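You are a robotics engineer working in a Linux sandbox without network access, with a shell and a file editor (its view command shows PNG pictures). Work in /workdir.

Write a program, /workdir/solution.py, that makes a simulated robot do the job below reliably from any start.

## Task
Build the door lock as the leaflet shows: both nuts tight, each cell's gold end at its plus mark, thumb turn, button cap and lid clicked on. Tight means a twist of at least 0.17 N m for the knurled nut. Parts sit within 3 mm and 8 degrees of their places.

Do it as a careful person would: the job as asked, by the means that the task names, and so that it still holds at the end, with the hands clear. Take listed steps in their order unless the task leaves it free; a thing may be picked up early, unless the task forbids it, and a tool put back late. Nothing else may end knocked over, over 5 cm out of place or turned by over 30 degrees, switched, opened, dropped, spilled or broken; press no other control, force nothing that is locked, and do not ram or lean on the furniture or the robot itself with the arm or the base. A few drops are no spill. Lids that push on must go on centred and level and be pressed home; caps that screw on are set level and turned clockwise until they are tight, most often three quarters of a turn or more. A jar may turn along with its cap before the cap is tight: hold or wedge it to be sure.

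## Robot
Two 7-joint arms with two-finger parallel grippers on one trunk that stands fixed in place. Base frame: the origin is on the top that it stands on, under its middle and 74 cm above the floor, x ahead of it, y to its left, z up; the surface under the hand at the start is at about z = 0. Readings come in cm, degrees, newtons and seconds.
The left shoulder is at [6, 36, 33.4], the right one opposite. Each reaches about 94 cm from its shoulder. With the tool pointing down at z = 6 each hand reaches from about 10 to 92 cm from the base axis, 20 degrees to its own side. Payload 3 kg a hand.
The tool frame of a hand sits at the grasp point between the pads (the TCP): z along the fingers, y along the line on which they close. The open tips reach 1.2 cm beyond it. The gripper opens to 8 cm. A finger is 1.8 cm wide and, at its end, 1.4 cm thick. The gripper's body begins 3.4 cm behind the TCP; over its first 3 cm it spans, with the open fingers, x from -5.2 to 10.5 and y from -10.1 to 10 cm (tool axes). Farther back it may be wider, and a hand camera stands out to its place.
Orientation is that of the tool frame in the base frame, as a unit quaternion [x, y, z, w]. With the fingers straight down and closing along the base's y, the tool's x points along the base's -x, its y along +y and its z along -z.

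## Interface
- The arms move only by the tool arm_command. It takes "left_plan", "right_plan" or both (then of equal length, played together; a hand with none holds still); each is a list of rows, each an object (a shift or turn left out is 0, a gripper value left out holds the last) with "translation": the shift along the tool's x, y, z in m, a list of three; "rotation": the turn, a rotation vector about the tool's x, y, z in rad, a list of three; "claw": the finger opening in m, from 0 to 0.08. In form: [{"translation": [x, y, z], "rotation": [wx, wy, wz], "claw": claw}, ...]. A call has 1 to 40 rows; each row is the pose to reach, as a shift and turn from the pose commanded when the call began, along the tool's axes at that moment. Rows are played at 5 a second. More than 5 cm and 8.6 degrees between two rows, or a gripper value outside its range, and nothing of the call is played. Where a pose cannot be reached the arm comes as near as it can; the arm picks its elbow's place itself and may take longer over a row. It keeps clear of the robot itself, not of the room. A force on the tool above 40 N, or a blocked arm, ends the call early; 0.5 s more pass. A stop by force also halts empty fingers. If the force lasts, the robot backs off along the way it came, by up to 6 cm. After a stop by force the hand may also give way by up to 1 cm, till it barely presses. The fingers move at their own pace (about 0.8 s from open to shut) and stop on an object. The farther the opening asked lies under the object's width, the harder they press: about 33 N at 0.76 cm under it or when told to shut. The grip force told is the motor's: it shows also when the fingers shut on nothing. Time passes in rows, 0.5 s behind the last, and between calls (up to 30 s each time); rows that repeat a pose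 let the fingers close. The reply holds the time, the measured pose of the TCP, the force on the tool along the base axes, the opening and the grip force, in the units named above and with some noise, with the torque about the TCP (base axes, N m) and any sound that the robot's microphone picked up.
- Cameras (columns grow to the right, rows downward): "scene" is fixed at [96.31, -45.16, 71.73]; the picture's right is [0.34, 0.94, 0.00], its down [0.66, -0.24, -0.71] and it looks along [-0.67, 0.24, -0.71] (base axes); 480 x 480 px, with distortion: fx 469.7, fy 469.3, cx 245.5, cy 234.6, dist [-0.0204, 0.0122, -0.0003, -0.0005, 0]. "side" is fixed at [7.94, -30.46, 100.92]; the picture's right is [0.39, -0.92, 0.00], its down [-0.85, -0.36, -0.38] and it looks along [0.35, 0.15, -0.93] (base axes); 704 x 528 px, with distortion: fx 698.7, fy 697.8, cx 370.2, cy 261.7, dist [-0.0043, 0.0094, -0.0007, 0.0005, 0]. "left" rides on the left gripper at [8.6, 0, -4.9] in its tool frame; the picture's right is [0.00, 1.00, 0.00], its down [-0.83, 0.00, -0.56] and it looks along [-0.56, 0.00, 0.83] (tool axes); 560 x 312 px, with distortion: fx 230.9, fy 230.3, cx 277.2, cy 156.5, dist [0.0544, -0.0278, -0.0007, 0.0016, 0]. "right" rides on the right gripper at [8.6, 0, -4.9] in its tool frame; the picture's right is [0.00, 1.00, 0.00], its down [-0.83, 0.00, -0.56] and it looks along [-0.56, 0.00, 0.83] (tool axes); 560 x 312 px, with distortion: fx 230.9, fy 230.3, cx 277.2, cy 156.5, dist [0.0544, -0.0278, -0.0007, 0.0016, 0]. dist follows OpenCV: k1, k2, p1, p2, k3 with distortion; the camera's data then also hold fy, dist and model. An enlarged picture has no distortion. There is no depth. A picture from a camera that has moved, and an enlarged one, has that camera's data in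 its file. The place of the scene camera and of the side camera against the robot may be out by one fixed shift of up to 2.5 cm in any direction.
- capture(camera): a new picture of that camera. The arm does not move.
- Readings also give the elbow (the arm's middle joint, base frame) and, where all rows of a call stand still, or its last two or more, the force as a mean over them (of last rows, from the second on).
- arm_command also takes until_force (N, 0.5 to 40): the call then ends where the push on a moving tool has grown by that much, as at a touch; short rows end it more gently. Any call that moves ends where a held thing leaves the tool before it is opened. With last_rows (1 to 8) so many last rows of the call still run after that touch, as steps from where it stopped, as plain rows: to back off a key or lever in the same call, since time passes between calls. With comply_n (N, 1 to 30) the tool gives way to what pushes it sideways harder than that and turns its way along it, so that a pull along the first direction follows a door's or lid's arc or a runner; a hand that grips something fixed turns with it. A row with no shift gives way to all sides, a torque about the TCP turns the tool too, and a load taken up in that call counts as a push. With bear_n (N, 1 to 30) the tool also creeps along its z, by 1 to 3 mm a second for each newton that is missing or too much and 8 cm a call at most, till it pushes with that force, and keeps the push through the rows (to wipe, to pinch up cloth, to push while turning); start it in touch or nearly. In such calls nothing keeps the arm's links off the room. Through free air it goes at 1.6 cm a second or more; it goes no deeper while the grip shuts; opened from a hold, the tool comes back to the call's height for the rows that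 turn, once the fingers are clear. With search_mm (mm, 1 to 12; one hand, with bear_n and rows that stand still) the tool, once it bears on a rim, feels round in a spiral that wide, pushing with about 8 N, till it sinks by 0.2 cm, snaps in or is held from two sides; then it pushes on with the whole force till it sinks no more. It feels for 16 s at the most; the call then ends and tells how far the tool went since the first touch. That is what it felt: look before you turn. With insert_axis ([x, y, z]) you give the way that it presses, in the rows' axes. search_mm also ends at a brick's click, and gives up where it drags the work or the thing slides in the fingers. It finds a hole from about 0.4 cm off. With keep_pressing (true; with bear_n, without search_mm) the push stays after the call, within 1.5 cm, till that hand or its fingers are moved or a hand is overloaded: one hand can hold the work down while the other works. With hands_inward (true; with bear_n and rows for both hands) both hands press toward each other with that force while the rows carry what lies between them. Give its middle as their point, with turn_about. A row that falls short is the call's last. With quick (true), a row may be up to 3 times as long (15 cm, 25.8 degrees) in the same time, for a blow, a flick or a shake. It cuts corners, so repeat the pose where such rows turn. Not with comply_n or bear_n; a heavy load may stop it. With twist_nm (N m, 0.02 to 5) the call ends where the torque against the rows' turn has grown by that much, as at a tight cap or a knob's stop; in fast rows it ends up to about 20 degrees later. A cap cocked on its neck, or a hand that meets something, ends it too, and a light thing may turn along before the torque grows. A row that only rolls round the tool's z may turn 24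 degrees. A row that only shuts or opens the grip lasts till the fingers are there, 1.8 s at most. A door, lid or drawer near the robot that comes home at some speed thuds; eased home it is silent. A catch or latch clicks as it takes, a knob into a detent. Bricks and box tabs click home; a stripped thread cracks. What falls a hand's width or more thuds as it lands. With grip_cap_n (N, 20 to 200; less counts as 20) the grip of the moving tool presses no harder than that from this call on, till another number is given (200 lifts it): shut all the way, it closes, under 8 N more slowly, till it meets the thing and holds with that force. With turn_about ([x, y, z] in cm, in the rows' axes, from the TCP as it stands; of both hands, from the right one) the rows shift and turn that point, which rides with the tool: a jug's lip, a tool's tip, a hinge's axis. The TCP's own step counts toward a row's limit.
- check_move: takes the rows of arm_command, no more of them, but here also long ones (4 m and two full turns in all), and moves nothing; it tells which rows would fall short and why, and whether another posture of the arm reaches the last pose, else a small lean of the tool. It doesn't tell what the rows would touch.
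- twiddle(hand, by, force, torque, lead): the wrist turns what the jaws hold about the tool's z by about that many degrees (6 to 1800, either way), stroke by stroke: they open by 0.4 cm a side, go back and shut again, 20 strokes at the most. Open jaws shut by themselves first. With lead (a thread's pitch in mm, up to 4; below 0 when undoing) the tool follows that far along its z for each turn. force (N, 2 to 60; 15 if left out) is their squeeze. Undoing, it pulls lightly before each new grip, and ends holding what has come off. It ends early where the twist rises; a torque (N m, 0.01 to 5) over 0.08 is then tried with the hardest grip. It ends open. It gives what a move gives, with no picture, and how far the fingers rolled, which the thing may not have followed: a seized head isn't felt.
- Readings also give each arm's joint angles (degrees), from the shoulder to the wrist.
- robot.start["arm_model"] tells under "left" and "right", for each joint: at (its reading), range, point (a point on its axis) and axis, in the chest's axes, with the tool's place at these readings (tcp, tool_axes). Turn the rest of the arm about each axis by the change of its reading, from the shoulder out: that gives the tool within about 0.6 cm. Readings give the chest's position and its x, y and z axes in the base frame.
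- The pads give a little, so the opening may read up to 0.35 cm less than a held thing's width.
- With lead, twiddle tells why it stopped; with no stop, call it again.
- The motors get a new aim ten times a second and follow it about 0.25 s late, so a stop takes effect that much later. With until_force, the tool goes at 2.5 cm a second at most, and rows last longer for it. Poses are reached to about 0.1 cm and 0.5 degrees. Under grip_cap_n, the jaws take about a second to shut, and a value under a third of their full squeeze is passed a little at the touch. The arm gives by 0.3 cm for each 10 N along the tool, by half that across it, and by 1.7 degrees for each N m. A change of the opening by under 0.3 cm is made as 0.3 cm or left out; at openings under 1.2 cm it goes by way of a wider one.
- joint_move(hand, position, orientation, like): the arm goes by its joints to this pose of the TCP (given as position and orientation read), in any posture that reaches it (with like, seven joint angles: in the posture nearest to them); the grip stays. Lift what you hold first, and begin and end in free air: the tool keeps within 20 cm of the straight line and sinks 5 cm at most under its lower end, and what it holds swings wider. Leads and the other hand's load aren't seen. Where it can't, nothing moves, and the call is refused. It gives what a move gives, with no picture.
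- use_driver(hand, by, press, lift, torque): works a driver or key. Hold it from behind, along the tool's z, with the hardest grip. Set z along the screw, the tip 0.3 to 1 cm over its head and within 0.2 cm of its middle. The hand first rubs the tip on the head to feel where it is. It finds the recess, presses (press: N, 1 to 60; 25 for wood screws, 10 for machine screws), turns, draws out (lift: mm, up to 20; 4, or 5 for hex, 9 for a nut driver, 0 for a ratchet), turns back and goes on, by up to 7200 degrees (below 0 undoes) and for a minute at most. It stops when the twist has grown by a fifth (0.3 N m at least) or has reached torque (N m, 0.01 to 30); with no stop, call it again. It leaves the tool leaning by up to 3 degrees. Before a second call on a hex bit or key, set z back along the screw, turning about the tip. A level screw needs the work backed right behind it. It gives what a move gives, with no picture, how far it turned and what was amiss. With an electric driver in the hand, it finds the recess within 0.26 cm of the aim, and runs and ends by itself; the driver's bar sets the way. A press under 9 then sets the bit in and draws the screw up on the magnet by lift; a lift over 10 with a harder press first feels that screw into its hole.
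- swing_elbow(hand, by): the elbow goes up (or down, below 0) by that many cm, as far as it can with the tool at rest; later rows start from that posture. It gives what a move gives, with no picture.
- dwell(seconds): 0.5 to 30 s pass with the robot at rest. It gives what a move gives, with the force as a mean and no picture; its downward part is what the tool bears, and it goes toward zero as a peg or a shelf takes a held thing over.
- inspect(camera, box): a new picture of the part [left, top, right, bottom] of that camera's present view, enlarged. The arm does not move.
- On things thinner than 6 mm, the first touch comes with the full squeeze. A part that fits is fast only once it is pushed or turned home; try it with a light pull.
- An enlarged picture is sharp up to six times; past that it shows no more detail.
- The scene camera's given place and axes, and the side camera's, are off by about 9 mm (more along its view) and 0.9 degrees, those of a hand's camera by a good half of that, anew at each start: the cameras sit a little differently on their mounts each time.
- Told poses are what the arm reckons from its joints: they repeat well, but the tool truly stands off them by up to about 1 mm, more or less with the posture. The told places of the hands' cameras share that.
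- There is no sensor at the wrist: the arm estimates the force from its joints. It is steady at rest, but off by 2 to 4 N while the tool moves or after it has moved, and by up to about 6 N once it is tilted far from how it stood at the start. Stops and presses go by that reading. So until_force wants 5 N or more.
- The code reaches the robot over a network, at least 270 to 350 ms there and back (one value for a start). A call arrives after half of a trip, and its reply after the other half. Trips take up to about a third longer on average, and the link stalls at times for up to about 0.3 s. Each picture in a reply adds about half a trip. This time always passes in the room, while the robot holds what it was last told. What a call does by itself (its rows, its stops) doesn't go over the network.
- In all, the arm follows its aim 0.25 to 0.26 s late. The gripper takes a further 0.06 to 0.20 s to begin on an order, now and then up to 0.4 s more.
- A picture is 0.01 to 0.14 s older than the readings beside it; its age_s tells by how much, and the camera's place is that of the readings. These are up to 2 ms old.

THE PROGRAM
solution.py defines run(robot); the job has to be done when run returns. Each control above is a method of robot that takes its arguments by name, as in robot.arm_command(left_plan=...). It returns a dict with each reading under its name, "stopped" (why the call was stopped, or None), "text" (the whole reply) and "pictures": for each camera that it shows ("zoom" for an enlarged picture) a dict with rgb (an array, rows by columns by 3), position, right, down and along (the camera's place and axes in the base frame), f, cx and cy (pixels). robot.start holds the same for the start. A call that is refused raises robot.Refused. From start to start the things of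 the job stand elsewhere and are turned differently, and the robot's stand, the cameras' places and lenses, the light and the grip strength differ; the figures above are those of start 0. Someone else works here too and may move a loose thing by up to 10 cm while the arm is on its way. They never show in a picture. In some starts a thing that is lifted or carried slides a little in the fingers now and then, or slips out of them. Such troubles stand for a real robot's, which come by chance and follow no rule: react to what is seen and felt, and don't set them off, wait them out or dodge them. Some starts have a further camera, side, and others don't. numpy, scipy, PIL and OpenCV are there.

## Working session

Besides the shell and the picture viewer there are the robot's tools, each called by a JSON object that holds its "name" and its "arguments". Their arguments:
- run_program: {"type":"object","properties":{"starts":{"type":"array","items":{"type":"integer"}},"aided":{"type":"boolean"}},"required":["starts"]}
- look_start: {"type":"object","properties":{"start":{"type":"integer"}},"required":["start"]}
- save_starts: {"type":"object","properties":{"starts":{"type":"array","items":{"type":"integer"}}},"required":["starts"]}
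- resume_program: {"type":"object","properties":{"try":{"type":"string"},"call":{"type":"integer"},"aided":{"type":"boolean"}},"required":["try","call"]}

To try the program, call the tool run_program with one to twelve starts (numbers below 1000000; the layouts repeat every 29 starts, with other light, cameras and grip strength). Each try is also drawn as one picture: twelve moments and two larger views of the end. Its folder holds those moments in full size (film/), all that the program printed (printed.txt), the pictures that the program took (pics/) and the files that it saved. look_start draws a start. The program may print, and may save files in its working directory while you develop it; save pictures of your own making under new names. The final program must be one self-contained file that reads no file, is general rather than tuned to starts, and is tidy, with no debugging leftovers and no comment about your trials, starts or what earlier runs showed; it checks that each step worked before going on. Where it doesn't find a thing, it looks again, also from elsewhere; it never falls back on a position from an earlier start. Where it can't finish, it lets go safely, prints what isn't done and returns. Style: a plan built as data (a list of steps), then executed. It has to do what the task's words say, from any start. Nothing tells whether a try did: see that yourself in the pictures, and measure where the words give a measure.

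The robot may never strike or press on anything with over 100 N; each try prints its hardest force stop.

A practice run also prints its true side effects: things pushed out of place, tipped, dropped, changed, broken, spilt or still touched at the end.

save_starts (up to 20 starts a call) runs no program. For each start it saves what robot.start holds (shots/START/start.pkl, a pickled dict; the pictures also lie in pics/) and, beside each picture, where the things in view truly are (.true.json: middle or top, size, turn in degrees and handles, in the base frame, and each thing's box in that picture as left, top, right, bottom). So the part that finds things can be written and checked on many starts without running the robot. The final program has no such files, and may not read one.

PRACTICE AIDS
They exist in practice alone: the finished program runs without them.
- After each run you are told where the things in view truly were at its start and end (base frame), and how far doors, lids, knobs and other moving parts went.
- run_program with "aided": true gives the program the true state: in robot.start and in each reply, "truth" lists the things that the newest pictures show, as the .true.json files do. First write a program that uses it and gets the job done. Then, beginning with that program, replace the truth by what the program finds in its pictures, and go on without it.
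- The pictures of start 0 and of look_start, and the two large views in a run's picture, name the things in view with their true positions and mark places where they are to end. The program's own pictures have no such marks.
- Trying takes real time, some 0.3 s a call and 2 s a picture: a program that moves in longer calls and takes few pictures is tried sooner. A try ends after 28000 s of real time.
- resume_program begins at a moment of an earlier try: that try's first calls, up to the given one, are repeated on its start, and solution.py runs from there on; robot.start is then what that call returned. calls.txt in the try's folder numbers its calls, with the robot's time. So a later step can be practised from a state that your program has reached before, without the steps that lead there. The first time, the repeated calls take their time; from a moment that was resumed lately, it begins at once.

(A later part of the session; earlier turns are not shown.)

```bash
cd /workdir; cat src/d_shapes.py
```

```text
# ---------------------------------------------------------------- the lock and its parts
# A part's frame lies on its underside. The base's frame lies on the table, x toward the bolt, y toward the leaflet.

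DECK = 1.6
SLOTS = (-9.0, -7.2, -5.4, -3.6)
STUDS = ((-0.7, 0.5), (9.3, 4.0))
SPINDLE, POST, RING, BOLT_PIN, CRADLE = (4.2, 1.0), (7.1, 1.7), (6.8, 4.25), (6.4, -2.4), (1.0, 3.2)
STEM = (-3.5, -3.6)
ALONG, ACROSS = (0, 180), (90, 270)


def underside(mark):
    return mark.moved(turn(x=180))


def blurred(solid):
    return Solid(solid.points, solid.colour, solid.facing, sharp=False)


def slab(x, y, z, colour, side=None):
    """A box whose top face shows as a face of its own."""
    return [block(x, y, z, colour if side is None else side), patch(x, y, z[1], colour)]


def peg(x, y, z, r, colour, bevel=0.0, side=None):
    return [rod(x, y, z, r, colour if side is None else side, bevel), disc(x, y, z[1], r - bevel, colour)]


def roller(axis, span, z, r, colour):
    """A cylinder that lies along x (axis 0) or y (axis 1) at height z."""
    return rod(0, 0, span, r, colour).moved(shift(z=z) @ (turn(x=-90) if axis else turn(y=90)))


def base_shape():
    solids = [block((-13.12, 13.61), (-7.37, 7.37), (0, 1.26), 'grey', 0.1)]
    solids += slab((-10.7, 10.72), (-5.91, 5.91), (1.26, DECK), 'steel', '')
    solids += [rod(x, y, (1.26, 1.31), 0.36, '') for x in (-12.19, 12.62) for y in (-6.4, 6.4)]
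    solids += [patch((-10.02, -2.55), (-2.55, 2.55), DECK, 'black')]
    solids += [block((x - 0.15, x + 0.15), (-2.55, 2.55), (DECK, 2.26), 'black') for x in np.arange(-9.9, -2, 1.8)]
    for side in (-1, 1):
        section = ((2.95, DECK), (2.95, 2.58), (2.55, DECK), (2.55, 2.32))
        solids.append(Solid([(x, side * y, z) for x in (-10.02, -2.55) for y, z in section], 'black'))
        solids.append(block((9.0, 9.94), sorted(BOLT_PIN[1] + side * np.array([1.05, 1.35])), (DECK, 2.16), ''))
        end = CRADLE[0] + side * np.array([1.75, 1.45, 0.8])
        solids.append(block(sorted(end[:2]), (1.95, 4.45), (DECK, 1.96), 'black'))
        solids += [block(sorted(end[1:]), y, (DECK, 1.96), 'black') for y in ((1.95, 2.25), (4.15, 4.45))]
        x = 1.3 + side * 1.9
        solids += [rod(x, -4.4, (DECK, 2.17), 0.4, 'gold'), rod(x, -4.4, (2.17, 2.87), 0.176, 'gold', 0.05)]
    solids += [rod(*RING, (DECK, 1.99), 1.05, 'black'), disc(*RING, 1.99, 0.75, '')]
    solids += [block((-0.3, 2.9), (-2.2, -1.7), (DECK, 2.15), 'black')]
    solids += peg(*BOLT_PIN, (DECK, 2.68), 0.3, '', 0.1)
    for at, collar, step, r, top in [(STUDS[0], 0.42, 4.63, 0.295, 5.88), (STUDS[1], 0.42, 4.63, 0.295, 5.88),
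                                     (SPINDLE, 0.6, 2.19, 0.295, 6.68), (POST, 0.5, 2.18, 0.245, 3.89)]:
        solids += [rod(*at, (DECK, step), collar, '')] + peg(*at, (step, top), r, '', 0.1)
    return solids


def plus_mark(slot, end):
    """Points on the gold plate that marks the plus end of a slot, if it is at this end."""
    return [(slot + x, y * end, DECK) for x in (-0.38, 0.38) for y in (1.28, 2.12)]


def gear_shape(root, hub, bore, colour):
    return ([blurred(rod(0, 0, (0, 0.55), root + 0.13, colour)), disc(0, 0, 0.6, root, colour)]
            + peg(0, 0, (0.6, 1.6), hub, colour) + [disc(0, 0, 1.6, bore, '')]
            + [underside(disc(0, 0, 0, root, colour)), underside(disc(0, 0, 0, bore, ''))])


def finger_marks(opening):
    """The sides of both fingers that face the camera, in the tool frame."""
    return [Solid([(0.87, side * (opening / 2 + y), z) for y in span for z in (-0.545, 1.115)], colour, (1, 0, 0))
            for side in (-1, 1) for span, colour in (((0.0, 0.936), 'black'), ((0.936, 1.433), 'white'))]


def hand_boxes(opening, closing_to=None):
    """Boxes (low and high corner, tool frame) round fingers, body and camera."""
    inner = (opening if closing_to is None else closing_to) / 2
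    boxes = [((-3.2, -10.3, -13), (3.2, 10.3, -3.4)), ((-5.3, -3, -13), (-3.2, 3, -5.2)),
             ((6.3, -2.3, -9), (11, 2.3, -3.6))]
    for x, thick, z in ((0.9, 1.44, (-0.55, TIP)), (1.07, 1.9, (-1.6, -0.55)), (1.07, 2.65, (-3.4, -1.6))):
        boxes += [((-x, inner, z[0]), (x, opening / 2 + thick, z[1])), ((-x, -opening / 2 - thick, z[0]), (x, -inner, z[1]))]
    return np.array(boxes, float)


def finger_solids(opening):
    return [block(*box.T, '') for box in hand_boxes(opening)[3:]]


@dataclass(eq=False)
class Grip:
    """Where the pads meet a part, how far the tips go past that, the width there, and the turns of the hand that suit.

    Not every grip leaves room for fitting the part.
    """
    centre: tuple
    depth: float
    width: float
    yaws: tuple = ALONG
    fits: bool = False


@dataclass(eq=False)
class Kind:
    """A kind of part. It is the same when turned by `period`, and has about the same colours when moved by `doubts`.

    `falls` are the turns in which it may come to rest after a fall. Each makes a Kind of its own: the same `part`,
    moved by `rest`.
    """
    name: str
    solids: list
    period: float = 360
    grips: tuple = ()
    doubts: tuple = (np.eye(4),)
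    falls: tuple = ()
    part: 'Kind' = None
    rest: np.ndarray = None

    def __post_init__(self):
        if self.part is None:
            self.part, self.rest = self, np.eye(4)

    @cached_property
    def lies(self):
        """The part upright and in each way that it may lie after a fall."""
        return [self, *map(self.fallen, self.falls)]

    def fallen(self, fall):
        rest = shift(*-apply(fall, self.middle)[:2], -(self.points @ fall[2, :3]).min()) @ fall
        solids = placed(self.solids, rest)
        for solid in solids:
            solid.sharp |= fall is not OVER
        grips = []
        for grip in self.grips:
            ways = [(rest @ pose(yaw=yaw + more))[:3, 1] for yaw in grip.yaws for more in range(0, 360, max(self.period, 90))]
            yaws = {round(np.degrees(np.arctan2(-x, y))) % 360 for x, y, z in ways if abs(z) < 0.4}
            grips.append(Grip(apply(rest, grip.centre), grip.depth, grip.width, tuple(sorted(yaws))))
        period = self.period if fall is OVER else 360
        return Kind(self.name, solids, period, tuple(grip for grip in grips if grip.yaws),
                    tuple(turn(z=yaw) for yaw in range(0, period, 30)), part=self, rest=rest)

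    def perched(self, at):
        """The part turned as at this pose, with every grip in which the pads would meet it squarely from both sides."""
        kind = self.fallen(shift(*-at[:3, 3]) @ at)
        skin, grips = np.vstack([s.skin(0.12) for s in kind.solids if s.facing is None]), {}
        for grip, depth, yaw in itertools.product(self.grips, (0.55, 0.3, 0.05), range(0, 180, 10)):
            place = pose(apply(kind.rest, grip.centre), yaw)
            local = apply(inv(place), skin)
            local = local[(np.abs(local[:, :2]) < (0.9, 4.4)).all(1) & (local[:, 2] > -depth)]
            low, high = local[:, 1].min(initial=9), local[:, 1].max(initial=-9)
            near, far = (local[(np.abs(local[:, 1] - side) < 0.05) & (local[:, 2] > 0.12 - depth)][:, ::2] for side in (low, high))
            askew = cdist(near, far).min(initial=9) / (high - low)
            if askew < 0.3 and 0.7 < high - low < 7:
                way = (*np.round(place[:3, 3] / 0.3), depth, round(yaw / 30))
                option = Grip(apply(place, [0, (low + high) / 2, 0]), depth, high - low, (yaw, yaw + 180))
                grips[way] = min(grips.get(way, (np.inf,)), (high - low + askew, option), key=lambda item: item[0])
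        return replace(kind, grips=tuple(grip for _, grip in sorted(grips.values(), key=lambda item: item[0])), doubts=(np.eye(4),))

    @cached_property
    def points(self):
        return np.vstack([s.points for s in self.solids])

    @cached_property
    def radius(self):
        return norm(self.points[:, :2]).max()

    @cached_property
    def height(self):
        return self.points[:, 2].max()

    @cached_property
    def middle(self):
        """About where the weight is."""
        return self.skin.mean(0)

    @cached_property
    def lift(self):
        """The height of the hand at which the part clears the lock."""
        return 11 + self.height + self.radius / 7

    @cached_property
    def core(self):
        """Points all through the inside."""
        spans = zip(self.points.min(0), self.points.max(0))
        grid = np.array(list(itertools.product(*(np.linspace(low, high, 13) for low, high in spans))))
        return grid[depth_in(grid, self.solids) > 0.05]

    @cached_property
    def skin(self):
        """Points all over the surface."""
        return np.vstack([s.skin(0.25 + self.radius / 40) for s in self.solids if s.facing is None])


ROUND = 15
EITHER_WAY = (np.eye(4), turn(z=180))
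SIDE, OVER = turn(x=90), turn(x=180)
BASE = Kind('base', base_shape())
CELL = Kind('cell', [roller(1, (-2.5, 0.9), 0.7, 0.7, 'teal'), roller(1, (0.9, 2.36), 0.7, 0.7, 'gold'),
                     roller(1, (2.36, 2.5), 0.7, 0.22, '')],
            360, (Grip((0, 0, 0.75), 0.35, 5.0, fits=True), Grip((0, 0, 0.75), 0.25, 1.4, ACROSS),
                  *(Grip((0, y, 0.7), 0.48, 1.4, ACROSS) for y in (0, 1.4, -1.4))), EITHER_WAY, (SIDE,))
BUZZER = Kind('buzzer', [*peg(0, 0, (0, 1.3), 0.69, 'dark'), disc(0, 0, 1.3, 0.14, ''), underside(disc(0, 0, 0, 0.69, 'dark'))],
              ROUND, (Grip((0, 0, 1.02), 0.32, 1.4, fits=True), *(Grip((0, 0, z), 0.55, 1.4) for z in (0.75, 0.4))),
              falls=(SIDE, OVER))
BOLT = Kind('bolt', slab((-3.17, 1.86), (-1, 1), (0, 1.2), 'steel')
            + [block((1.86, 3.2), (-0.98, 0.98), (0, 1.3), 'gold', 0.2), disc(-2.14, 0, 1.2, 0.38, ''),
               underside(disc(-2.14, 0, 0, 0.38, ''))],
            360, (Grip((-0.65, 0, 0.7), 0.4, 2.0, fits=True), Grip((-0.5, 0, 0.9), 0.3, 2.0, fits=True),
                  Grip((0, 0, 0.95), 0.3, 6.4, ACROSS, True), Grip((-2, 0, 1.0), 0.3, 2.0, fits=True), Grip((1.5, 0, 0.7), 0.4, 2.0)),
            EITHER_WAY, (SIDE, turn(y=90), turn(y=-90)))
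BOARD = Kind('board', slab((-2.49, 2.49), (-1.79, 1.79), (0, 0.17), 'board')
             + [block((-0.95, 0.95), (-0.9, 0.5), (0.17, 1.6), 'blue', 0.08),
                block((1.55, 2.24), (0.2, 1.4), (0.17, 0.67), 'white'),
                block((-2.15, -1.25), (0.35, 1.25), (0.17, 0.33), 'black')]
             + [mark for x in (-1.9, 1.9) for mark in (disc(x, -1.18, 0.17, 0.26, ''), underside(disc(x, 1.18, 0, 0.26, '')))],
             360, (Grip((0, -0.2, 1.1), 0.55, 1.4, fits=True), Grip((0, -0.2, 1.25), 0.4, 1.9, ACROSS),
                   Grip((0, 0, 0.1), 0.5, 3.6), Grip((0, 0, 0.1), 0.5, 5.0, ACROSS)),
             falls=(OVER, turn(x=-145), turn(x=123)))
MOTOR = Kind('motor', [block((-1.4, 1.4), (-0.89, 0.89), (0, 1.7), 'steel', 0.28), patch((-1.19, -0.6), (-0.6, 0.6), 1.71, 'red'),
                       roller(0, (1.4, 2.0), 0.88, 0.15, ''), roller(0, (2.0, 3.63), 0.88, 0.36, 'white')],
             360, (Grip((0.1, 0, 1.0), 0.4, 1.8, fits=True), Grip((1.1, 0, 0.88), 0.55, 5.0, ACROSS),
                   Grip((0, 0, 0.85), 0.55, 1.8)), falls=(SIDE, turn(x=-90), OVER, turn(y=-90)))
LARGE_GEAR = Kind('large gear', gear_shape(1.65, 0.85, 0.34, 'white'),
                  ROUND, (Grip((0, 0, 1.25), 0.47, 1.7, fits=True), Grip((0, 0, 0.35), 0.5, 3.1)),
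                  falls=(SIDE, turn(x=124), OVER))
SMALL_GEAR = Kind('small gear', gear_shape(1.07, 0.65, 0.29, 'orange'),
                  ROUND, (Grip((0, 0, 1.25), 0.43, 1.3, fits=True), Grip((0, 0, 0.35), 0.5, 2.1)), falls=(turn(x=112), OVER))
COVER = Kind('cover', slab((-6.29, 6.29), (-5.79, 5.79), (0, 3.4), 'steel', '')
             + peg(-0.1, 1, (3.4, 4.5), 2.1, 'steel', side='') + [disc(-0.1, 1, 4.5, 0.38, '')]
             + [disc(x - 4.3, y, 3.4, 0.4, '') for x, y in STUDS] + peg(*STEM, (3.4, 4.0), 0.4, '', 0.08),
             360, (Grip((-0.1, 1, 4.1), 0.52, 4.2, tuple(np.arange(22.5, 360, 45)), True),),
             tuple(turn(z=yaw) for yaw in range(0, 360, 90)))
NUT = Kind('nut', [blurred(rod(0, 0, (0, 0.37), 0.72, 'gold')), rod(0, 0, (0.35, 1.34), 1.215, 'gold'),
                   disc(0, 0, 1.4, 1.19, 'gold'), disc(0, 0, 1.4, 0.317, ''),
                   underside(disc(0, 0, -0.33, 1.19, 'gold')), underside(disc(0, 0, 0, 0.317, ''))],
           ROUND, (Grip((0, 0, 0.85), 0.45, 2.4, fits=True), Grip((0, 0, 0.6), 0.55, 2.4)), falls=(shift(z=-0.2) @ SIDE, OVER))
CAP = Kind('button cap', peg(0, 0, (0, 1.2), 0.945, 'red', 0.1)
           + [underside(disc(0, 0, 0, 0.945, 'red')), underside(disc(0, 0, 0, 0.44, ''))],
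           ROUND, (Grip((0, 0, 0.7), 0.42, 1.9, fits=True), Grip((0, 0, 0.35), 0.55, 1.9)), falls=(turn(x=84), OVER))
TURN = Kind('thumb turn', [rod(0, 0, (0, 0.7), 1.49, 'black'), block((-1.69, 1.69), (-0.445, 0.445), (0.67, 2.2), 'black', 0.28),
                           underside(disc(0, 0, 0, 0.36, ''))],
            180, (Grip((0, 0, 1.55), 0.6, 0.9, fits=True), Grip((0, 0, 1.45), 0.45, 3.4, ACROSS), Grip((0, 0, 0.4), 0.5, 2.9)),
            tuple(turn(z=a) for a in range(0, 180, 20)), (turn(x=122), turn(y=77), OVER))
LID = Kind('lid', [block((-4.1, 4.1), (-3.3, 3.3), (-0.1, 2.2), 'black', 0.22),
                   block((-1.77, 1.77), (-0.6, 0.6), (1.95, 3.2), 'grey', 0.28)],
           180, (Grip((0, 0, 2.8), 0.42, 1.2, fits=True), Grip((0, 0, 2.8), 0.42, 3.4, ACROSS), Grip((0, 0, 1.2), 0.5, 6.6)),
           falls=(SIDE, turn(y=90), turn(x=160), OVER))
RACK = Kind('rack', [block((-7.4, 7.4), (-1.49, 1.49), (0, 0.5), 'wood', 0.05)]
            + [block((x + side - 0.125, x + side + 0.125), (-1.49, 1.49), (0.5, 0.9), 'wood')
               for x in (-5.7, -1.9, 1.9, 5.7) for side in (-0.87, 0.87)],
            180, (), tuple(shift(x) for x in np.linspace(-3.8, 3.8, 9)))
LEAFLET_STAND = Solid([(x, y, z) for x in (-21, 21) for y, z in ((0, 0), (14.4, 26.6), (20, 26.6), (20, 0))], '')
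BEHIND_BASE = Solid([(x, y, z) for x in (-30, 30) for y, z in ((22, 0), (34, 28), (42, 28), (42, 0))], '')
PARTS = {CELL: 4, BUZZER: 1, BOLT: 1, BOARD: 1, MOTOR: 1, LARGE_GEAR: 1, SMALL_GEAR: 1, COVER: 1, NUT: 2, CAP: 1, TURN: 1, LID: 1}
```

```bash
cd /workdir; cat src/e_vision.py
```

```text
# ---------------------------------------------------------------- finding things by their colours
# A colour is a range of brightness, red and blue (logs, against green), all taken against the table top's colour.
# The table top itself is greener in shadow and paler where it shines.

COLOURS = {
    'black': ((-9, -1.05), (-0.35, 0.3), (-0.3, 0.3)),
    'dark': ((-9, -0.3), (-0.35, 0.3), (-0.3, 0.3)),
    'grey': ((-0.9, 0.3), (0.0, 0.2), (0.1, 0.3)),
    'steel': ((-0.85, 0.9), (0.02, 0.22), (0.03, 0.26)),
    'white': ((-0.15, 0.9), (0.08, 0.24), (-0.02, 0.18)),
    'paper': ((-0.9, 0.9), (0.08, 0.26), (-0.05, 0.18)),
    'gold': ((-1.7, 0.8), (0.12, 0.48), (-1.6, -0.14)),
    'wood': ((-0.9, 0.5), (0.24, 0.55), (-0.5, -0.12)),
    'orange': ((-1.9, 0.5), (0.5, 1.5), (-2.2, -0.35)),
    'red': ((-1.4, 0.3), (0.5, 1.9), (-0.25, 0.2)),
    'teal': ((-1.4, 0.2), (-1.4, -0.3), (0.05, 0.35)),
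    'blue': ((-1.8, 0.2), (-1.3, -0.1), (0.45, 1.2)),
    'board': ((-2.3, -0.15), (-1.7, -0.12), (-0.8, 0.0)),
}
TABLE_PALENESS = ((-1.5, -0.8, -0.3, 0, 0.35), (-0.1, -0.065, -0.035, 0, 0.07))


def shade(picture, colour):
    """How well each pixel has this colour, from 0 to 1."""
    if not picture.shades:
        logs = np.log(cv2.GaussianBlur(picture.rgb.astype(np.float32), (0, 0), 0.6) + 4)
        few = logs[::3, ::3].reshape(-1, 3)
        green = few[:, 1] - (few[:, 0] + few[:, 2]) / 2
        top = few[(green > 0.07) & (green < 0.3) & (few[:, 1] > 4.2)]
        logs -= np.median(top, axis=0) if len(top) > 0.03 * len(few) else np.log([150, 172, 152])
        light, red, blue = logs.mean(2), logs[..., 0] - logs[..., 1], logs[..., 2] - logs[..., 1]
        glare = picture.shades['glare'] = ((picture.rgb[..., 0].astype(np.float32) - 228) / 12).clip(0, 1)
        picture.shades['tones'] = light, red, blue
        dark = np.clip(-light, 0, 1.5)
        pale = (red + blue) / 2 - np.interp(light, *TABLE_PALENESS)
        picture.shades['table'] = np.min([(0.07 - pale) / 0.03, (pale + 0.09 + 0.08 * dark) / 0.04, (light + 1.4) / 0.4,
                                          (0.12 + 0.06 * dark - np.abs(red - blue + 0.015)) / 0.04, (0.48 - light) / 0.1,
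                                          1 - glare], axis=0).clip(0, 1)
    if colour not in picture.shades:
        tones, table = picture.shades['tones'], picture.shades['table']
        beyond = [np.maximum(lo - value, value - hi) / soft
                  for value, (lo, hi), soft in zip(tones, COLOURS[colour], (0.3, 0.06, 0.06))]
        own = (1 - np.max(beyond, axis=0)).clip(0, 1)
        if colour == 'black':
            own = np.maximum(own, 0.65 * shade(picture, 'dark'))
        else:
            own = np.maximum(own, 0.25) * (1 - 0.9 * table)
        if colour in ('gold', 'steel', 'white'):
            warm = colour == 'gold' and tones[1] - tones[2] > 0.14
            own = np.maximum(own, picture.shades['glare'] * (0.6 + 0.25 * warm))
        picture.shades[colour] = own
    return picture.shades[colour]


@cache
def probes(kind):
    """Points by colour on what shows of a kind from above, places that ring it, and the points of its rim next to them."""
    cell = kind.radius / 50
    corner = kind.points.min(0)[:2] - 22 * cell
    size = ((np.ptp(kind.points, axis=0)[1::-1]) / cell).astype(int) + 45
    grid = np.stack(np.meshgrid(*map(np.arange, size[::-1])), -1) * cell + corner
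    which, top = np.zeros(size, np.uint8), np.zeros(size)
    for k, solid in enumerate(kind.solids):
        up = solid.planes if solid.facing is None else np.array([np.r_[solid.facing, -solid.facing @ solid.points[0]]])
        up = up[up[:, 2] > 0.05]
        rim = cv2.convexHull(((solid.points[:, :2] - corner) / cell * 16).astype(np.int32))
        height = np.min(-(grid @ up[:, :2].T + up[:, 3]) / up[:, 2], axis=-1, initial=99)
        shows = (cv2.fillConvexPoly(0 * which, rim, 1, shift=4) > 0) & (height > top - 0.02) & (height < 99)
        which[shows], top[shows] = k + 1, height[shows]
    surface = np.dstack([grid, top])

    def spread(mask, count):
        cells = np.argwhere(mask)
        chosen, gap = [0], norm(cells - cells[0])
        while len(chosen) < min(count, len(cells)):
            chosen.append(gap.argmax())
            gap = np.minimum(gap, norm(cells - cells[chosen[-1]]))
        return tuple(cells[chosen].T)

    inner = {}
    for colour in sorted({s.colour for s in kind.solids} - {''}):
        mask = np.isin(which, [k + 1 for k, s in enumerate(kind.solids) if s.colour == colour])
        depth = ndimage.distance_transform_edt(mask) * cell
        if depth.max() > 0.15:
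            count = int(np.clip(np.sqrt(mask.sum()) / 2.5, 4, 30))
            inner[colour] = surface[spread(depth >= min(0.15 + kind.radius / 30, 0.6 * depth.max()), count)]
    away, nearest = ndimage.distance_transform_edt(which == 0, return_indices=True)
    ring = spread(np.abs(away - min(0.25 / cell + 2, 20)) < 1, 24)
    return inner, grid[ring], surface[tuple(nearest)][ring]


def match(picture, kind, places, z=0.0):
    """How well the picture shows this kind standing at each place (x, y, yaw), from 0 to 1."""
    view = inv(picture.at).astype(np.float32)
    c, s = (f(np.radians(places[:, 2:])).astype(np.float32) for f in (np.cos, np.sin))
    x, y = places[:, :1].astype(np.float32), places[:, 1:2].astype(np.float32)

    def turned(p):
        p = p.astype(np.float32)
        return c * p[:, 0] - s * p[:, 1], s * p[:, 0] + c * p[:, 1]

    def seen(image, p, height):
        dx, dy = turned(p)
        world = np.stack([x + dx, y + dy, 0 * dx + z + height], -1, dtype=np.float32)
        uv = picture.pixels(world @ view[:3, :3].T + view[:3, 3]).astype(np.float32)
        return np.vstack([cv2.remap(image, part, None, cv2.INTER_LINEAR)
                          for part in np.array_split(uv, 1 + len(uv) // 30000)]).mean(1)

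    inner, ring, rim = probes(kind)
    fresh = 1 - 0.6 * picture.known * (z < 1 and kind is not CELL)
    shares = [seen(shade(picture, colour) * fresh, p, p[:, 2]) for colour, p in inner.items()]
    weights = np.sqrt([len(p) for p in inner.values()])
    inside = np.exp(np.average(np.log(np.array(shares) * 0.9 + 0.1), axis=0, weights=weights))
    if z > 1:
        return inside
    dx, dy = turned(ring - rim[:, :2])
    behind = dx * (picture.at[0, 3] - x) + dy * (picture.at[1, 3] - y) < 0
    around = seen(np.maximum(shade(picture, 'table'), 0.9 * picture.known), ring, rim[:, 2] * behind)
    return inside * (0.15 + 0.85 * around ** 2)


def spot(picture, kind, middle, reach, count=1, yaws=None, z=0.0, usable=None):
    """The best matches (score, pose) of a kind that stands at height z within reach of a point."""
    step = np.clip(kind.radius / 9, 0.25, 0.6)
    line = np.arange(-reach, reach + step / 2, step)
    grid = np.stack(np.meshgrid(line, line), -1).reshape(-1, 2) + np.asarray(middle)[:2]
    inner = probes(kind)[0]
    colour = min(inner, key=lambda name: (name in ('white', 'steel', 'grey', 'paper', 'gold'), -len(inner[name])))
    key = inner[colour][norm(inner[colour] - inner[colour].mean(0)).argmin()]
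    local = apply(inv(picture.at), np.c_[grid, np.full(len(grid), z + key[2])])
    uv = picture.pixels(local)
    ahead = picture.inside(uv) & (local[:, 2] > 3)
    seeds = grid[ahead][shade(picture, colour)[tuple(np.rint(uv[ahead, ::-1]).astype(int).T)] > 0.55]
    if usable:
        seeds = seeds[usable(np.c_[seeds, np.full(len(seeds), z + key[2])])]
    seeds = seeds[::1 + len(seeds) // 2500]
    places = np.vstack([np.c_[seeds - pose(yaw=yaw)[:2, :2] @ key[:2], np.full(len(seeds), yaw)]
                        for yaw in (np.arange(0, kind.period, ROUND) if yaws is None else yaws)])
    found = []
    scores = match(picture, kind, places, z) if len(places) else np.zeros(0)
    while len(found) < count + 1 and len(scores) and scores.max() > 0.2:
        best = places[scores.argmax()]
        scores[norm(places[:, :2] - best[:2]) < min(kind.radius, 1.2 + kind.radius / 4)] = 0
        for scale in (1, 0.5, 0.25):
            near = best + scale * np.array(list(itertools.product(
                step * np.arange(-2, 3) / 2, step * np.arange(-2, 3) / 2, [0] if kind.period == ROUND else [-8, -4, 0, 4, 8])))
            value = match(picture, kind, near, z)
            best = np.average(near, axis=0, weights=np.exp((value - value.max()) / 0.01))
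        found.append((float(value.max()), pose((*best[:2], z), best[2])))
    return sorted(found, key=lambda item: -item[0])


def spot_leaflet(picture, base, hiding):
    """The leaflet's pose behind the base, and at how many points its white margin stands out there."""
    def paper_at(inset):
        rim = [(x, inset, 0) for x in range(-20, 21, 2)] + [(side * (21 - inset), y, 0) for side in (-1, 1) for y in range(1, 11)]
        local = apply(turn(x=61.5), rim) @ views[:, :3, :3].swapaxes(1, 2) + views[:, None, :3, 3]
        return sample(paper, picture.pixels(local) + 1)

    picture.account_for(hiding)
    paper = np.pad(np.where(picture.known, np.nan, shade(picture, 'paper')), 1, constant_values=np.nan)
    places = np.array([base @ pose((x, y, 0), yaw) for x, y, yaw in itertools.product(
        np.arange(-12, 12, 0.5), np.arange(20, 33, 0.4), np.arange(-9, 10, 1.5))])
    views = inv(picture.at) @ places
    scores = np.nansum(paper_at(0.5) - paper_at(-0.6), axis=1)
    return places[scores.argmax()], scores.max()


# ---------------------------------------------------------------- fitting a shape to the edges in pictures

def outline(picture, solids, T, hiding):
    """Points on the edges that should show, and the edges' normals in the picture."""
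    view = inv(picture.at) @ T
    eye = inv(view)[:3, 3]
    points, normals = [np.zeros((0, 3))], [np.zeros((0, 2))]
    for solid in solids:
        local = apply(view, solid.points)
        toward = eye - solid.points[0]
        if not solid.sharp or local[:, 2].min() < 0.5 or solid.facing is not None and toward @ solid.facing < 0.15 * norm(toward):
            continue
        flat = local[:, :2] / local[:, 2:] * picture.focal
        first = cv2.convexHull(flat.astype(np.float32), returnPoints=False)[:, 0]
        second = np.roll(first, -1)
        run = flat[second] - flat[first]
        ends = np.r_[0, np.cumsum(norm(run))]
        at = np.arange(2, ends[-1], max(4, ends[-1] / 250))
        side = np.searchsorted(ends, at) - 1
        share = ((at - ends[side]) / norm(run[side]))[:, None]
        points.append(solid.points[first[side]] * (1 - share) + solid.points[second[side]] * share)
        normals.append(run[side, ::-1] * [1, -1] / norm(run[side])[:, None])
    points, normals = np.vstack(points), np.vstack(normals)
    local = apply(view, points)
    keep = picture.inside(picture.pixels(local), 4) & (norm(local[:, :2]) < 1.5 * local[:, 2])
    keep[keep] = ~blocked(eye, points[keep], solids)
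    keep[keep] = ~blocked(picture.at[:3, 3], apply(T, points[keep]), hiding)
    return points[keep], normals[keep]


def nearest_edges(picture, uv, normals, reach):
    """The offsets along the normals of the best edges within `reach` pixels, and their contrast."""
    pitch = max(0.5, reach.max() / 30)
    lag = max(1, round(1 / pitch))
    steps = np.arange(-int(reach.max() / pitch) - lag - 1, int(reach.max() / pitch) + lag + 2) * pitch
    along = normals[:, ::-1] * [-1, 1]
    profile = sum(sample(picture.light, (uv + k * along)[:, None] + steps[:, None] * normals[:, None]) for k in (-1, 0, 1)) / 3
    rise, contrast = (norm(p[:, 2 * lag:] - p[:, :-2 * lag]) for p in (profile, tone(profile)))
    steps = steps[lag:-lag]
    peaks = contrast[:, 1:-1] * (rise[:, 1:-1] >= rise[:, :-2]) * (rise[:, 1:-1] > rise[:, 2:])
    peaks *= np.abs(steps[1:-1]) <= reach[:, None]
    best = np.argmax(np.sqrt(peaks) * np.exp(-(steps[1:-1] / reach[:, None]) ** 2), axis=1)
    rows = np.arange(len(uv))
    before, top, after = (rise[rows, best + k] for k in range(3))
    between_steps = (0.5 * (before - after) / np.minimum(before - 2 * top + after, -1e-9)).clip(-0.5, 0.5)
    return steps[best + 1] + pitch * between_steps, peaks[rows, best]


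def fit(views, solids, guess, spread, reach=0.3, start=None):
    """The pose that lays a shape on the edges of the views (picture, solids in the way), and the share of edges found.

    `spread` tells how far the pose may be off the guess, along and about the shape's axes.
    """
    T = guess if start is None else start
    trust = 1 / np.square(np.array(spread, float))
    found = 0.0
    for span in np.geomspace(reach, 0.06, 3 + int(np.log2(reach / 0.06) * 1.5)):
        slopes, misses, weights, scales, hits = [], [], [], [], []
        for picture, hiding in views:
            points, normals = outline(picture, solids, T, hiding)
            if len(points) < 8:
                continue
            view = inv(picture.at) @ T
            local = apply(view, points)
            uv, size = picture.pixels(local), local[:, 2] / picture.focal[0]
            offset, contrast = nearest_edges(picture, uv, normals, np.maximum(span / size, 1.6))
            moves = [picture.pixels(apply(view @ twist(v), points)) - uv for v in 1e-3 * np.eye(6)]
            slopes.append(np.array([(m * normals).sum(1) * size / 1e-3 for m in moves]).T)
            misses.append(offset * size)
            scales.append(np.maximum(span / 3.5, 0.6 * size))
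            hits.append(contrast > 0.6)
            weights.append(hits[-1] * np.minimum(contrast / 2, 1) * min(1, 150 / len(points)) / (0.03 ** 2 + size ** 2 / 2))
        if not slopes:
            return T, 0.0
        J, miss, weight, scale, hit = (np.concatenate(a) for a in (slopes, misses, weights, scales, hits))
        step, off = np.zeros(6), untwist(inv(guess) @ T)
        for ease in (3, 2, 1.5, 1, 1, 1):
            w = weight / (1 + ((miss - J @ step) / (ease * scale)) ** 2) ** 2
            step = np.linalg.solve(J.T @ (J * w[:, None]) + np.diag(trust), J.T @ (w * miss) - trust * off)
        T = T @ twist(step)
        found = float(np.mean(hit & (np.abs(miss - J @ step) < scale + 0.02)))
    return T, found


def likeness(picture, kind, at):
    """How well the colours show this kind at about this pose."""
    near = np.array([*at[:2, 3], yaw_of(at)]) + 0.15 * np.array(list(itertools.product((-1, 0, 1), (-1, 0, 1), [0])))
    return match(picture, kind, near, at[2, 3]).max()


def marks_shown(picture, kind, at):
    """How many of the holes and dots that a kind turns to the camera stand out there, less those that do not."""
    count = 0
    for mark in placed([s for s in kind.solids if s.facing is not None and not s.colour], at):
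        middle = mark.points.mean(0)
        toward = picture.at[:3, 3] - middle
        if toward @ mark.facing > 0.4 * norm(toward):
            inner, outer = (np.median(sample(picture.light, picture.project(middle + scale * (mark.points - middle))[None]).sum(-1))
                            for scale in (0.5, 1.6))
            count += 1 if abs(np.log((inner + 0.003) / (outer + 0.003))) > 0.35 else -1
    return count


def identify(view, kinds, guess, known):
    """Which of the kinds the view shows at about the guess, and its level pose; None if it shows none of them.

    The kind and pose that account for the most edges win; the first kind, at the guess, has a start, and needs
    less proof if it is `known` to have lain there.
    """
    picture, found = view[0], []
    for kind in kinds:
        slack = 0.05 if kind.part is kind else 4
        best = 0
        for start in [guess] * (kind is kinds[0]) + [at for _, at in spot(picture, kind, guess[:3, 3], 1.5, z=guess[2, 3])]:
            for doubt in kind.doubts:
                at, edges = fit([view], kind.solids, start @ doubt, (0.8, 0.8, 0.03 + slack / 40, slack, slack, 8), 0.5)
                colours, count = likeness(picture, kind, at) + 0.2, len(outline(picture, kind.solids, at, view[1])[0])
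                best = max(best, edges * colours)
                LAST.append((kind, edges, edges * colours, at, count))
                expected = kind is kinds[0] and abs(wrap(yaw_of(at) - yaw_of(guess), kind.period)) < 30
                ease = 0.75 if known and expected and norm((at - guess)[:2, 3]) < 0.8 else 1
                plain = edges > 0.8 and (kind.part is kind or colours > 0.5)
                fair = edges * colours > ease * (0.6 if kind.part in (BUZZER, TURN) else 0.38)
                if plain or fair and edges > (0.52 if kind.radius < 3 else 0.4):
                    yaw = yaw_of(guess) + wrap(yaw_of(at) - yaw_of(guess), kind.period)
                    weight = count * (edges - 0.5 + 0.07 * expected) * colours * 1.5 ** np.sign(marks_shown(picture, kind, at))
                    found.append((weight, kind, pose((*at[:2, 3], guess[2, 3]), yaw)))
            if best > 0.75:
                break
    return max(found, key=lambda item: item[0])[1:] if found else None


LAST = []


# ---------------------------------------------------------------- finding a part that lies anyhow

TILTS = (np.eye(4), turn(x=24), turn(x=-24), turn(y=24), turn(y=-24))


class Scan:
    """A picture made ready for trying a shape at all points of a grid at once, to within `slack`."""
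    SHRINK, WAYS = 3, 8

    def __init__(self, picture, grid, slack):
        self.picture = picture
        self.size = np.array([picture.width, picture.height]) // self.SHRINK
        u, v = (picture.project(grid) // self.SHRINK).clip(0, self.size - 1).astype(int).T
        self.index = v * self.size[0] + u
        dx, dy = (cv2.Sobel(tone(picture.light), -1, *order) / 4 for order in ((1, 0), (0, 1)))
        whole = np.hypot(norm(dx), norm(dy)) + 1e-6
        width = 2 * round(slack * picture.focal[0] / norm(grid.mean(0) - picture.at[:3, 3])) + 1
        spot_of_slack = cv2.getStructuringElement(cv2.MORPH_ELLIPSE, (width, width))
        self.maps = {colour: self.shrunk(shade(picture, colour)) for colour in COLOURS}
        for way in range(self.WAYS):
            across = norm(dx * np.cos(way * np.pi / self.WAYS) + dy * np.sin(way * np.pi / self.WAYS))
            strength = ((across - 0.4) / 1.2).clip(0, 1) * (across / whole) ** 16
            self.maps[way] = self.shrunk(cv2.dilate(cv2.blur(strength, (3, 3)), spot_of_slack))

    def shrunk(self, image):
        small = cv2.resize(image.astype(np.float32), tuple(self.size), interpolation=cv2.INTER_AREA)
        return np.pad(small, self.size[::-1, None])

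    def scores(self, kind, at):
        """How well edges and colours show a kind, turned as at this pose, with its middle at each point of the grid."""
        def mean(names, points):
            offsets = np.rint((self.picture.project(apply(at, points)) - middle) / self.SHRINK).astype(int)
            total = sum(self.maps[name][v:v + height, u:u + width]
                        for name, (u, v) in zip(names, (offsets + self.size).clip(0, 2 * self.size)))
            return total / len(points)

        (width, height), middle = self.size, self.picture.project(apply(at, kind.middle))
        points, normals = outline(self.picture, kind.solids, at, [])
        ways = np.rint(np.arctan2(normals[:, 1], normals[:, 0]) / np.pi * self.WAYS).astype(int) % self.WAYS
        few = slice(None, None, 1 + len(points) // 60)
        inner = probes(kind)[0]
        colours = np.exp(np.average([np.log(0.1 + 0.9 * mean(itertools.repeat(colour), p)) for colour, p in inner.items()],
                                    axis=0, weights=np.sqrt([len(p) for p in inner.values()])))
        return (mean(ways[few], points[few]) * colours).ravel()[self.index]


def proof(views, kind, at):
    """The share of a kind's edges that the views show at about this pose, its colours there, and the number of edges."""
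    found = []
    for view in views:
        picture = view[0]
        seen, edges = fit([view], kind.solids, at, (0.1, 0.1, 0.1, 1, 1, 1), 0.12)
        inner = probes(kind)[0]
        shares = [sample(shade(picture, colour), picture.project(apply(seen, p))[None]).mean() for colour, p in inner.items()]
        colours = np.exp(np.average(np.log(np.array(shares) * 0.9 + 0.1), weights=np.sqrt([len(p) for p in inner.values()])))
        found.append((edges, colours, len(outline(picture, kind.solids, seen, view[1])[0])))
    edges, colours, counts = np.array(found).T
    return (*np.average([edges, colours], axis=1, weights=counts + 1), counts.mean())


def discover(views, part, middle, reach, solids, phantoms):
    """How far views from several sides can be trusted to show a part near a point, among solids, with its kind and pose.

    From a trust of 1 up there is no doubt. `phantoms` are places where a part was seen before but proved not to be.
    """
    step = max(0.25, part.radius / 12)
    line = np.arange(-reach, reach, step)
    grid = np.stack(np.meshgrid(line, line, np.arange(0.3, 10, step)), -1).reshape(-1, 3)
    grid = grid[norm(grid[:, :2]) < reach] + [*middle[:2], 0]
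    grid = grid[depth_in(grid, solids) < 0]
    scans = [Scan(picture, grid, step * 0.7) for picture, _ in views]
    starts = []
    for kind, tilt in itertools.product(part.lies, TILTS):
        for yaw in np.arange(0, kind.period if tilt is TILTS[0] else 360, 15 if tilt is TILTS[0] else 30):
            at = pose(middle, yaw) @ tilt @ shift(*-kind.middle)
            scores = sum(scan.scores(kind, at) for scan in scans) / len(scans)
            starts.append((scores.max() * (1 if tilt is TILTS[0] else 0.95), kind, shift(*grid[scores.argmax()] - middle) @ at))
    found = []
    for score, kind, at in sorted(starts, key=lambda start: -start[0])[:40]:
        centre = shift(*kind.middle)
        at = fit(views, placed(kind.solids, inv(centre)), at @ centre, (0.6, 0.6, 0.6, 15, 15, 15), 0.5)[0] @ inv(centre)
        core, skin = apply(at, kind.core), apply(at, kind.skin)
        sunk = np.mean((depth_in(core, solids) > 0.1) | (core[:, 2] < -0.1))
        afloat = min(skin[:, 2].min(), -depth_in(skin, solids).max()) > 0.35
        edges, colours, count = proof(views, kind, at)
        trust = min(edges / 0.64, colours / 0.66) - 0.5 * afloat - 0.2 * sum(norm(skin.mean(0) - p) < 1 for p in phantoms)
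        LAST.append((kind, edges, colours, at, count, sunk, score))
        if sunk < (0.3 if part in (COVER, LID) else 0.1) and edges * (colours + 0.2) > 0.45 and trust > 0.5:
            found.append((trust >= 1, count * (edges - 0.4) * (colours + 0.2), trust, kind, at))
    return max(found, key=lambda item: item[:2])[2:] if found else (0, None, None)


# ---------------------------------------------------------------- how a hand's camera sits on its mount

def mount_by_fingers(picture, opening, mount=None):
    """The camera's offset from its told pose that lays the fingers on their edges in the picture."""
    tool, marks = picture.tool, finger_marks(opening)
    if mount is None:
        offsets = np.stack(np.mgrid[-1.6:1.6:33j, -1.6:1.6:33j, -2.6:2.6:27j], -1).reshape(-1, 1, 3)
        picture.at, tones = tool @ MOUNT, tone(picture.light)
        points, normals = (a[::3] for a in outline(picture, marks, tool, []))
        uv = picture.pixels(apply(inv(MOUNT), points) - offsets)
        rise = norm(sample(tones, uv + 1.5 * normals) - sample(tones, uv - 1.5 * normals))
        pads, backs = (picture.pixels(apply(inv(MOUNT), np.vstack([(m.points + m.points.mean(0)) / 2 for m in marks[k::2]]))
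                                      - offsets) for k in (0, 1))
        contrast = sample(tones[..., 1], backs).min(1) - sample(tones[..., 1], pads).max(1)
        mount = shift(*offsets[(np.minimum(rise, 4).mean(1) + np.minimum(contrast, 2) / 2).argmax(), 0])
    picture.at = tool @ MOUNT @ mount
    seen, found = fit([(picture, [])], marks, tool, (1, 1, 1, 0.01, 0.01, 2), 0.15)
    return inv(MOUNT) @ inv(seen) @ picture.at, found


def mount_by_base(picture, base):
    """The camera's offset with its tilt and height set right, given the pose in which it sees the base."""
    fingers = shift(*apply(picture.tool, [0.9, 0, 0.3]))
    level = pose(yaw=yaw_of(base)) @ inv(base)
    level[:3, 3] = 0
    right = fingers @ level @ inv(fingers)
    sight = (fingers - picture.at)[:3, 3]
    return inv(picture.tool @ MOUNT) @ shift(*-sight / sight[2] * (right @ base)[2, 3]) @ right @ picture.at
```

```bash
cd /workdir; cat exp/resume.py mkresume.py summ.py ed.py t_plan3.py; ls runs | tail -30; ls runs/037_start24
```

```text
def _survey(self):
    K={k.name:k for k in (BASE,RACK,*PARTS)}
    self.bench.things=[Thing(K[a].perched(np.array(v)) if isinstance(v,list) else K[a].lies[v],np.array(T),f,v!=0) for a,T,f,v in S0['things']]
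    for h,m in S0['mount'].items(): self.arms[h].mount=np.array(m)
    self.room.furnish(self.base.at,LEAFLET_STAND.moved(np.array(S0['tall']))); self.surveyed=True
    self.bench.fixed = np.array([point for point in self.room.tall[0].skin(0.5) if point[2] < 7])
    self.bench.gaps += [np.array(g) for g in S0.get('gaps',[])]
    return (1,-1,1,-1)
Station.survey=_survey
_steps=leaflet_steps
def leaflet_steps(ends):
    steps=_steps(ends); done=[a for a,T,f,v in S0['things'] if f][1:]
    return steps[len(done):][:S0['n']]
_run0=run
def run(robot):
    S0.update(min(ALL,key=lambda s:abs(s['t']-robot.start['t'])))
    pics={h:robot.capture(camera=h)['pictures'][h] for h in HANDS}
    robot.start=dict(robot.dwell(seconds=0.5),pictures=pics); CALLS[0]=S0['call']+3
    _run0(robot)
"""mkresume.py run:call[:nsteps[:x,y]] ...: solution.py goes on from those calls (hands free); the state is picked by time"""
from lib import *
import re,subprocess
ALL=[]; extra=[a for a in sys.argv[1:] if a.endswith('.py')]
for a in sys.argv[1:]:
    if a in extra: continue
    run,call,*rest=a.split(':'); call=int(call); n=int(rest[0]) if rest else 99
    L=load(run); e=L[max(c for c in L if c<=call)]; st=e['state']
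    ALL.append(dict(t=e['read']['t'],things=[(a,T.tolist(),f,v) for a,T,f,v in st['things']],mount={h:m.tolist() for h,m in st['mount'].items()},tall=np.array(st['tall']).tolist(),call=call,n=n,gaps=[list(map(float,g.split(','))) for g in rest[1:]]))
    print(run,e['read']['t'],[(a,f) for a,T,f,v in st['things']])
open('exp/_state.py','w').write('\nALL='+repr(ALL)+'\nS0={}\n')
subprocess.run(['python','build.py','exp/dev.py','exp/_state.py','exp/resume.py',*extra,'exp/full.py'])
import sys,glob,re,collections
for d in sorted(glob.glob(f'/workdir/runs/{int(sys.argv[1]):03d}_*')):
    try: T=open(d+'/trace.txt').read().splitlines()
    except FileNotFoundError: print(d,'no trace'); continue
    out=[]
    for l in T:
        m=re.match(r'(\d+): *(.*)',l)
        if not m: continue
        c,t=m.groups()
        if t.startswith('== '): w=re.match(r'== (.*) (direct|relay|righting|clearing) (\w)',t); out.append({'direct':'','relay':'>','righting':'^','clearing':'v'}[w[2]]+w[1].replace('large ','L').replace('small ','S').replace('button ','').replace('thumb ','')+'@'+c*(w[2]=='righting'))
        elif t.startswith('!! ') and 'can look there' not in t: out.append(f'[{c} {t[12:60]}]')
        elif t.startswith('DROPPED'): out.append(f'[{t[:90]}]')
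        elif t.startswith('>>') and ('thud' in t or 'crack' in t or 'force' in t): out.append(f'[{c} {t[3:70]}]')
        elif t.startswith('screwed'): out.append('s'+t.split()[1][:-3])
        elif t.startswith(('END','Traceback')): out.append(f'{c}:{t[:14]}')
    print(d.split('/')[-1],' '.join(out).replace('@ ',' '),'|',open(d+'/printed.txt').read().strip().splitlines()[-1][:80],'\n')
def sub(f,a,b,n=1):
    f='/workdir/'+f; s=open(f).read(); assert s.count(a)>=1,(f,a); open(f,'w').write(s.replace(a,b) if n==0 else s.replace(a,b,n))
def span(f,a,b,new):
    f='/workdir/'+f; s=open(f).read(); i=s.index(a); j=s.index(b,i) if b else len(s); open(f,'w').write(s[:i]+new+s[j:])
from lib import *
import time
steps=leaflet_steps((1,-1,1,-1))
for a in sys.argv[1:]:
    r,c,*name=a.split(':'); L=load(r); e=L[min(k for k in L if k>int(c))]; room,b,pl=scene(e); B=b.first(BASE).at
    th=[t for t in b.things if t.perched] or [t for t in b.things if t.fallen] ; 
    if name: th=[t for t in b.things if t.kind.name==name[0] and not t.fitted]
    if not th: print(a,'nothing'); continue
    st=[s for s in steps if s.kind is th[0].kind.part][0]; t=time.time(); c=pl.best(st,th)
    print(a,th[0].kind.name,apply(inv(B),th[0].middle).round(1),c and ('push',(B[:3,:3].T@c.push).round(1)) if c and c.push is not None else c and (c.hand,round(c.width,1),round(tilt_of(c.put.part)),apply(inv(B),c.put.part[:3,3]).round()),c and round(c.cost,1),c and round(c.take.cost,1),round(time.time()-t),flush=True)
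030_start7
031_start7
032_start7
033_start10
033_start11
033_start13
033_start15
033_start16
033_start18
033_start20
033_start22
033_start27
033_start28
033_start8
033_start9
034_start10
035_start13
036_start16
037_start0
037_start1
037_start14
037_start17
037_start2
037_start23
037_start24
037_start25
037_start26
037_start28
037_start3
037_start5
calls.txt
film.png
printed.txt
solution.py
trace.txt
```

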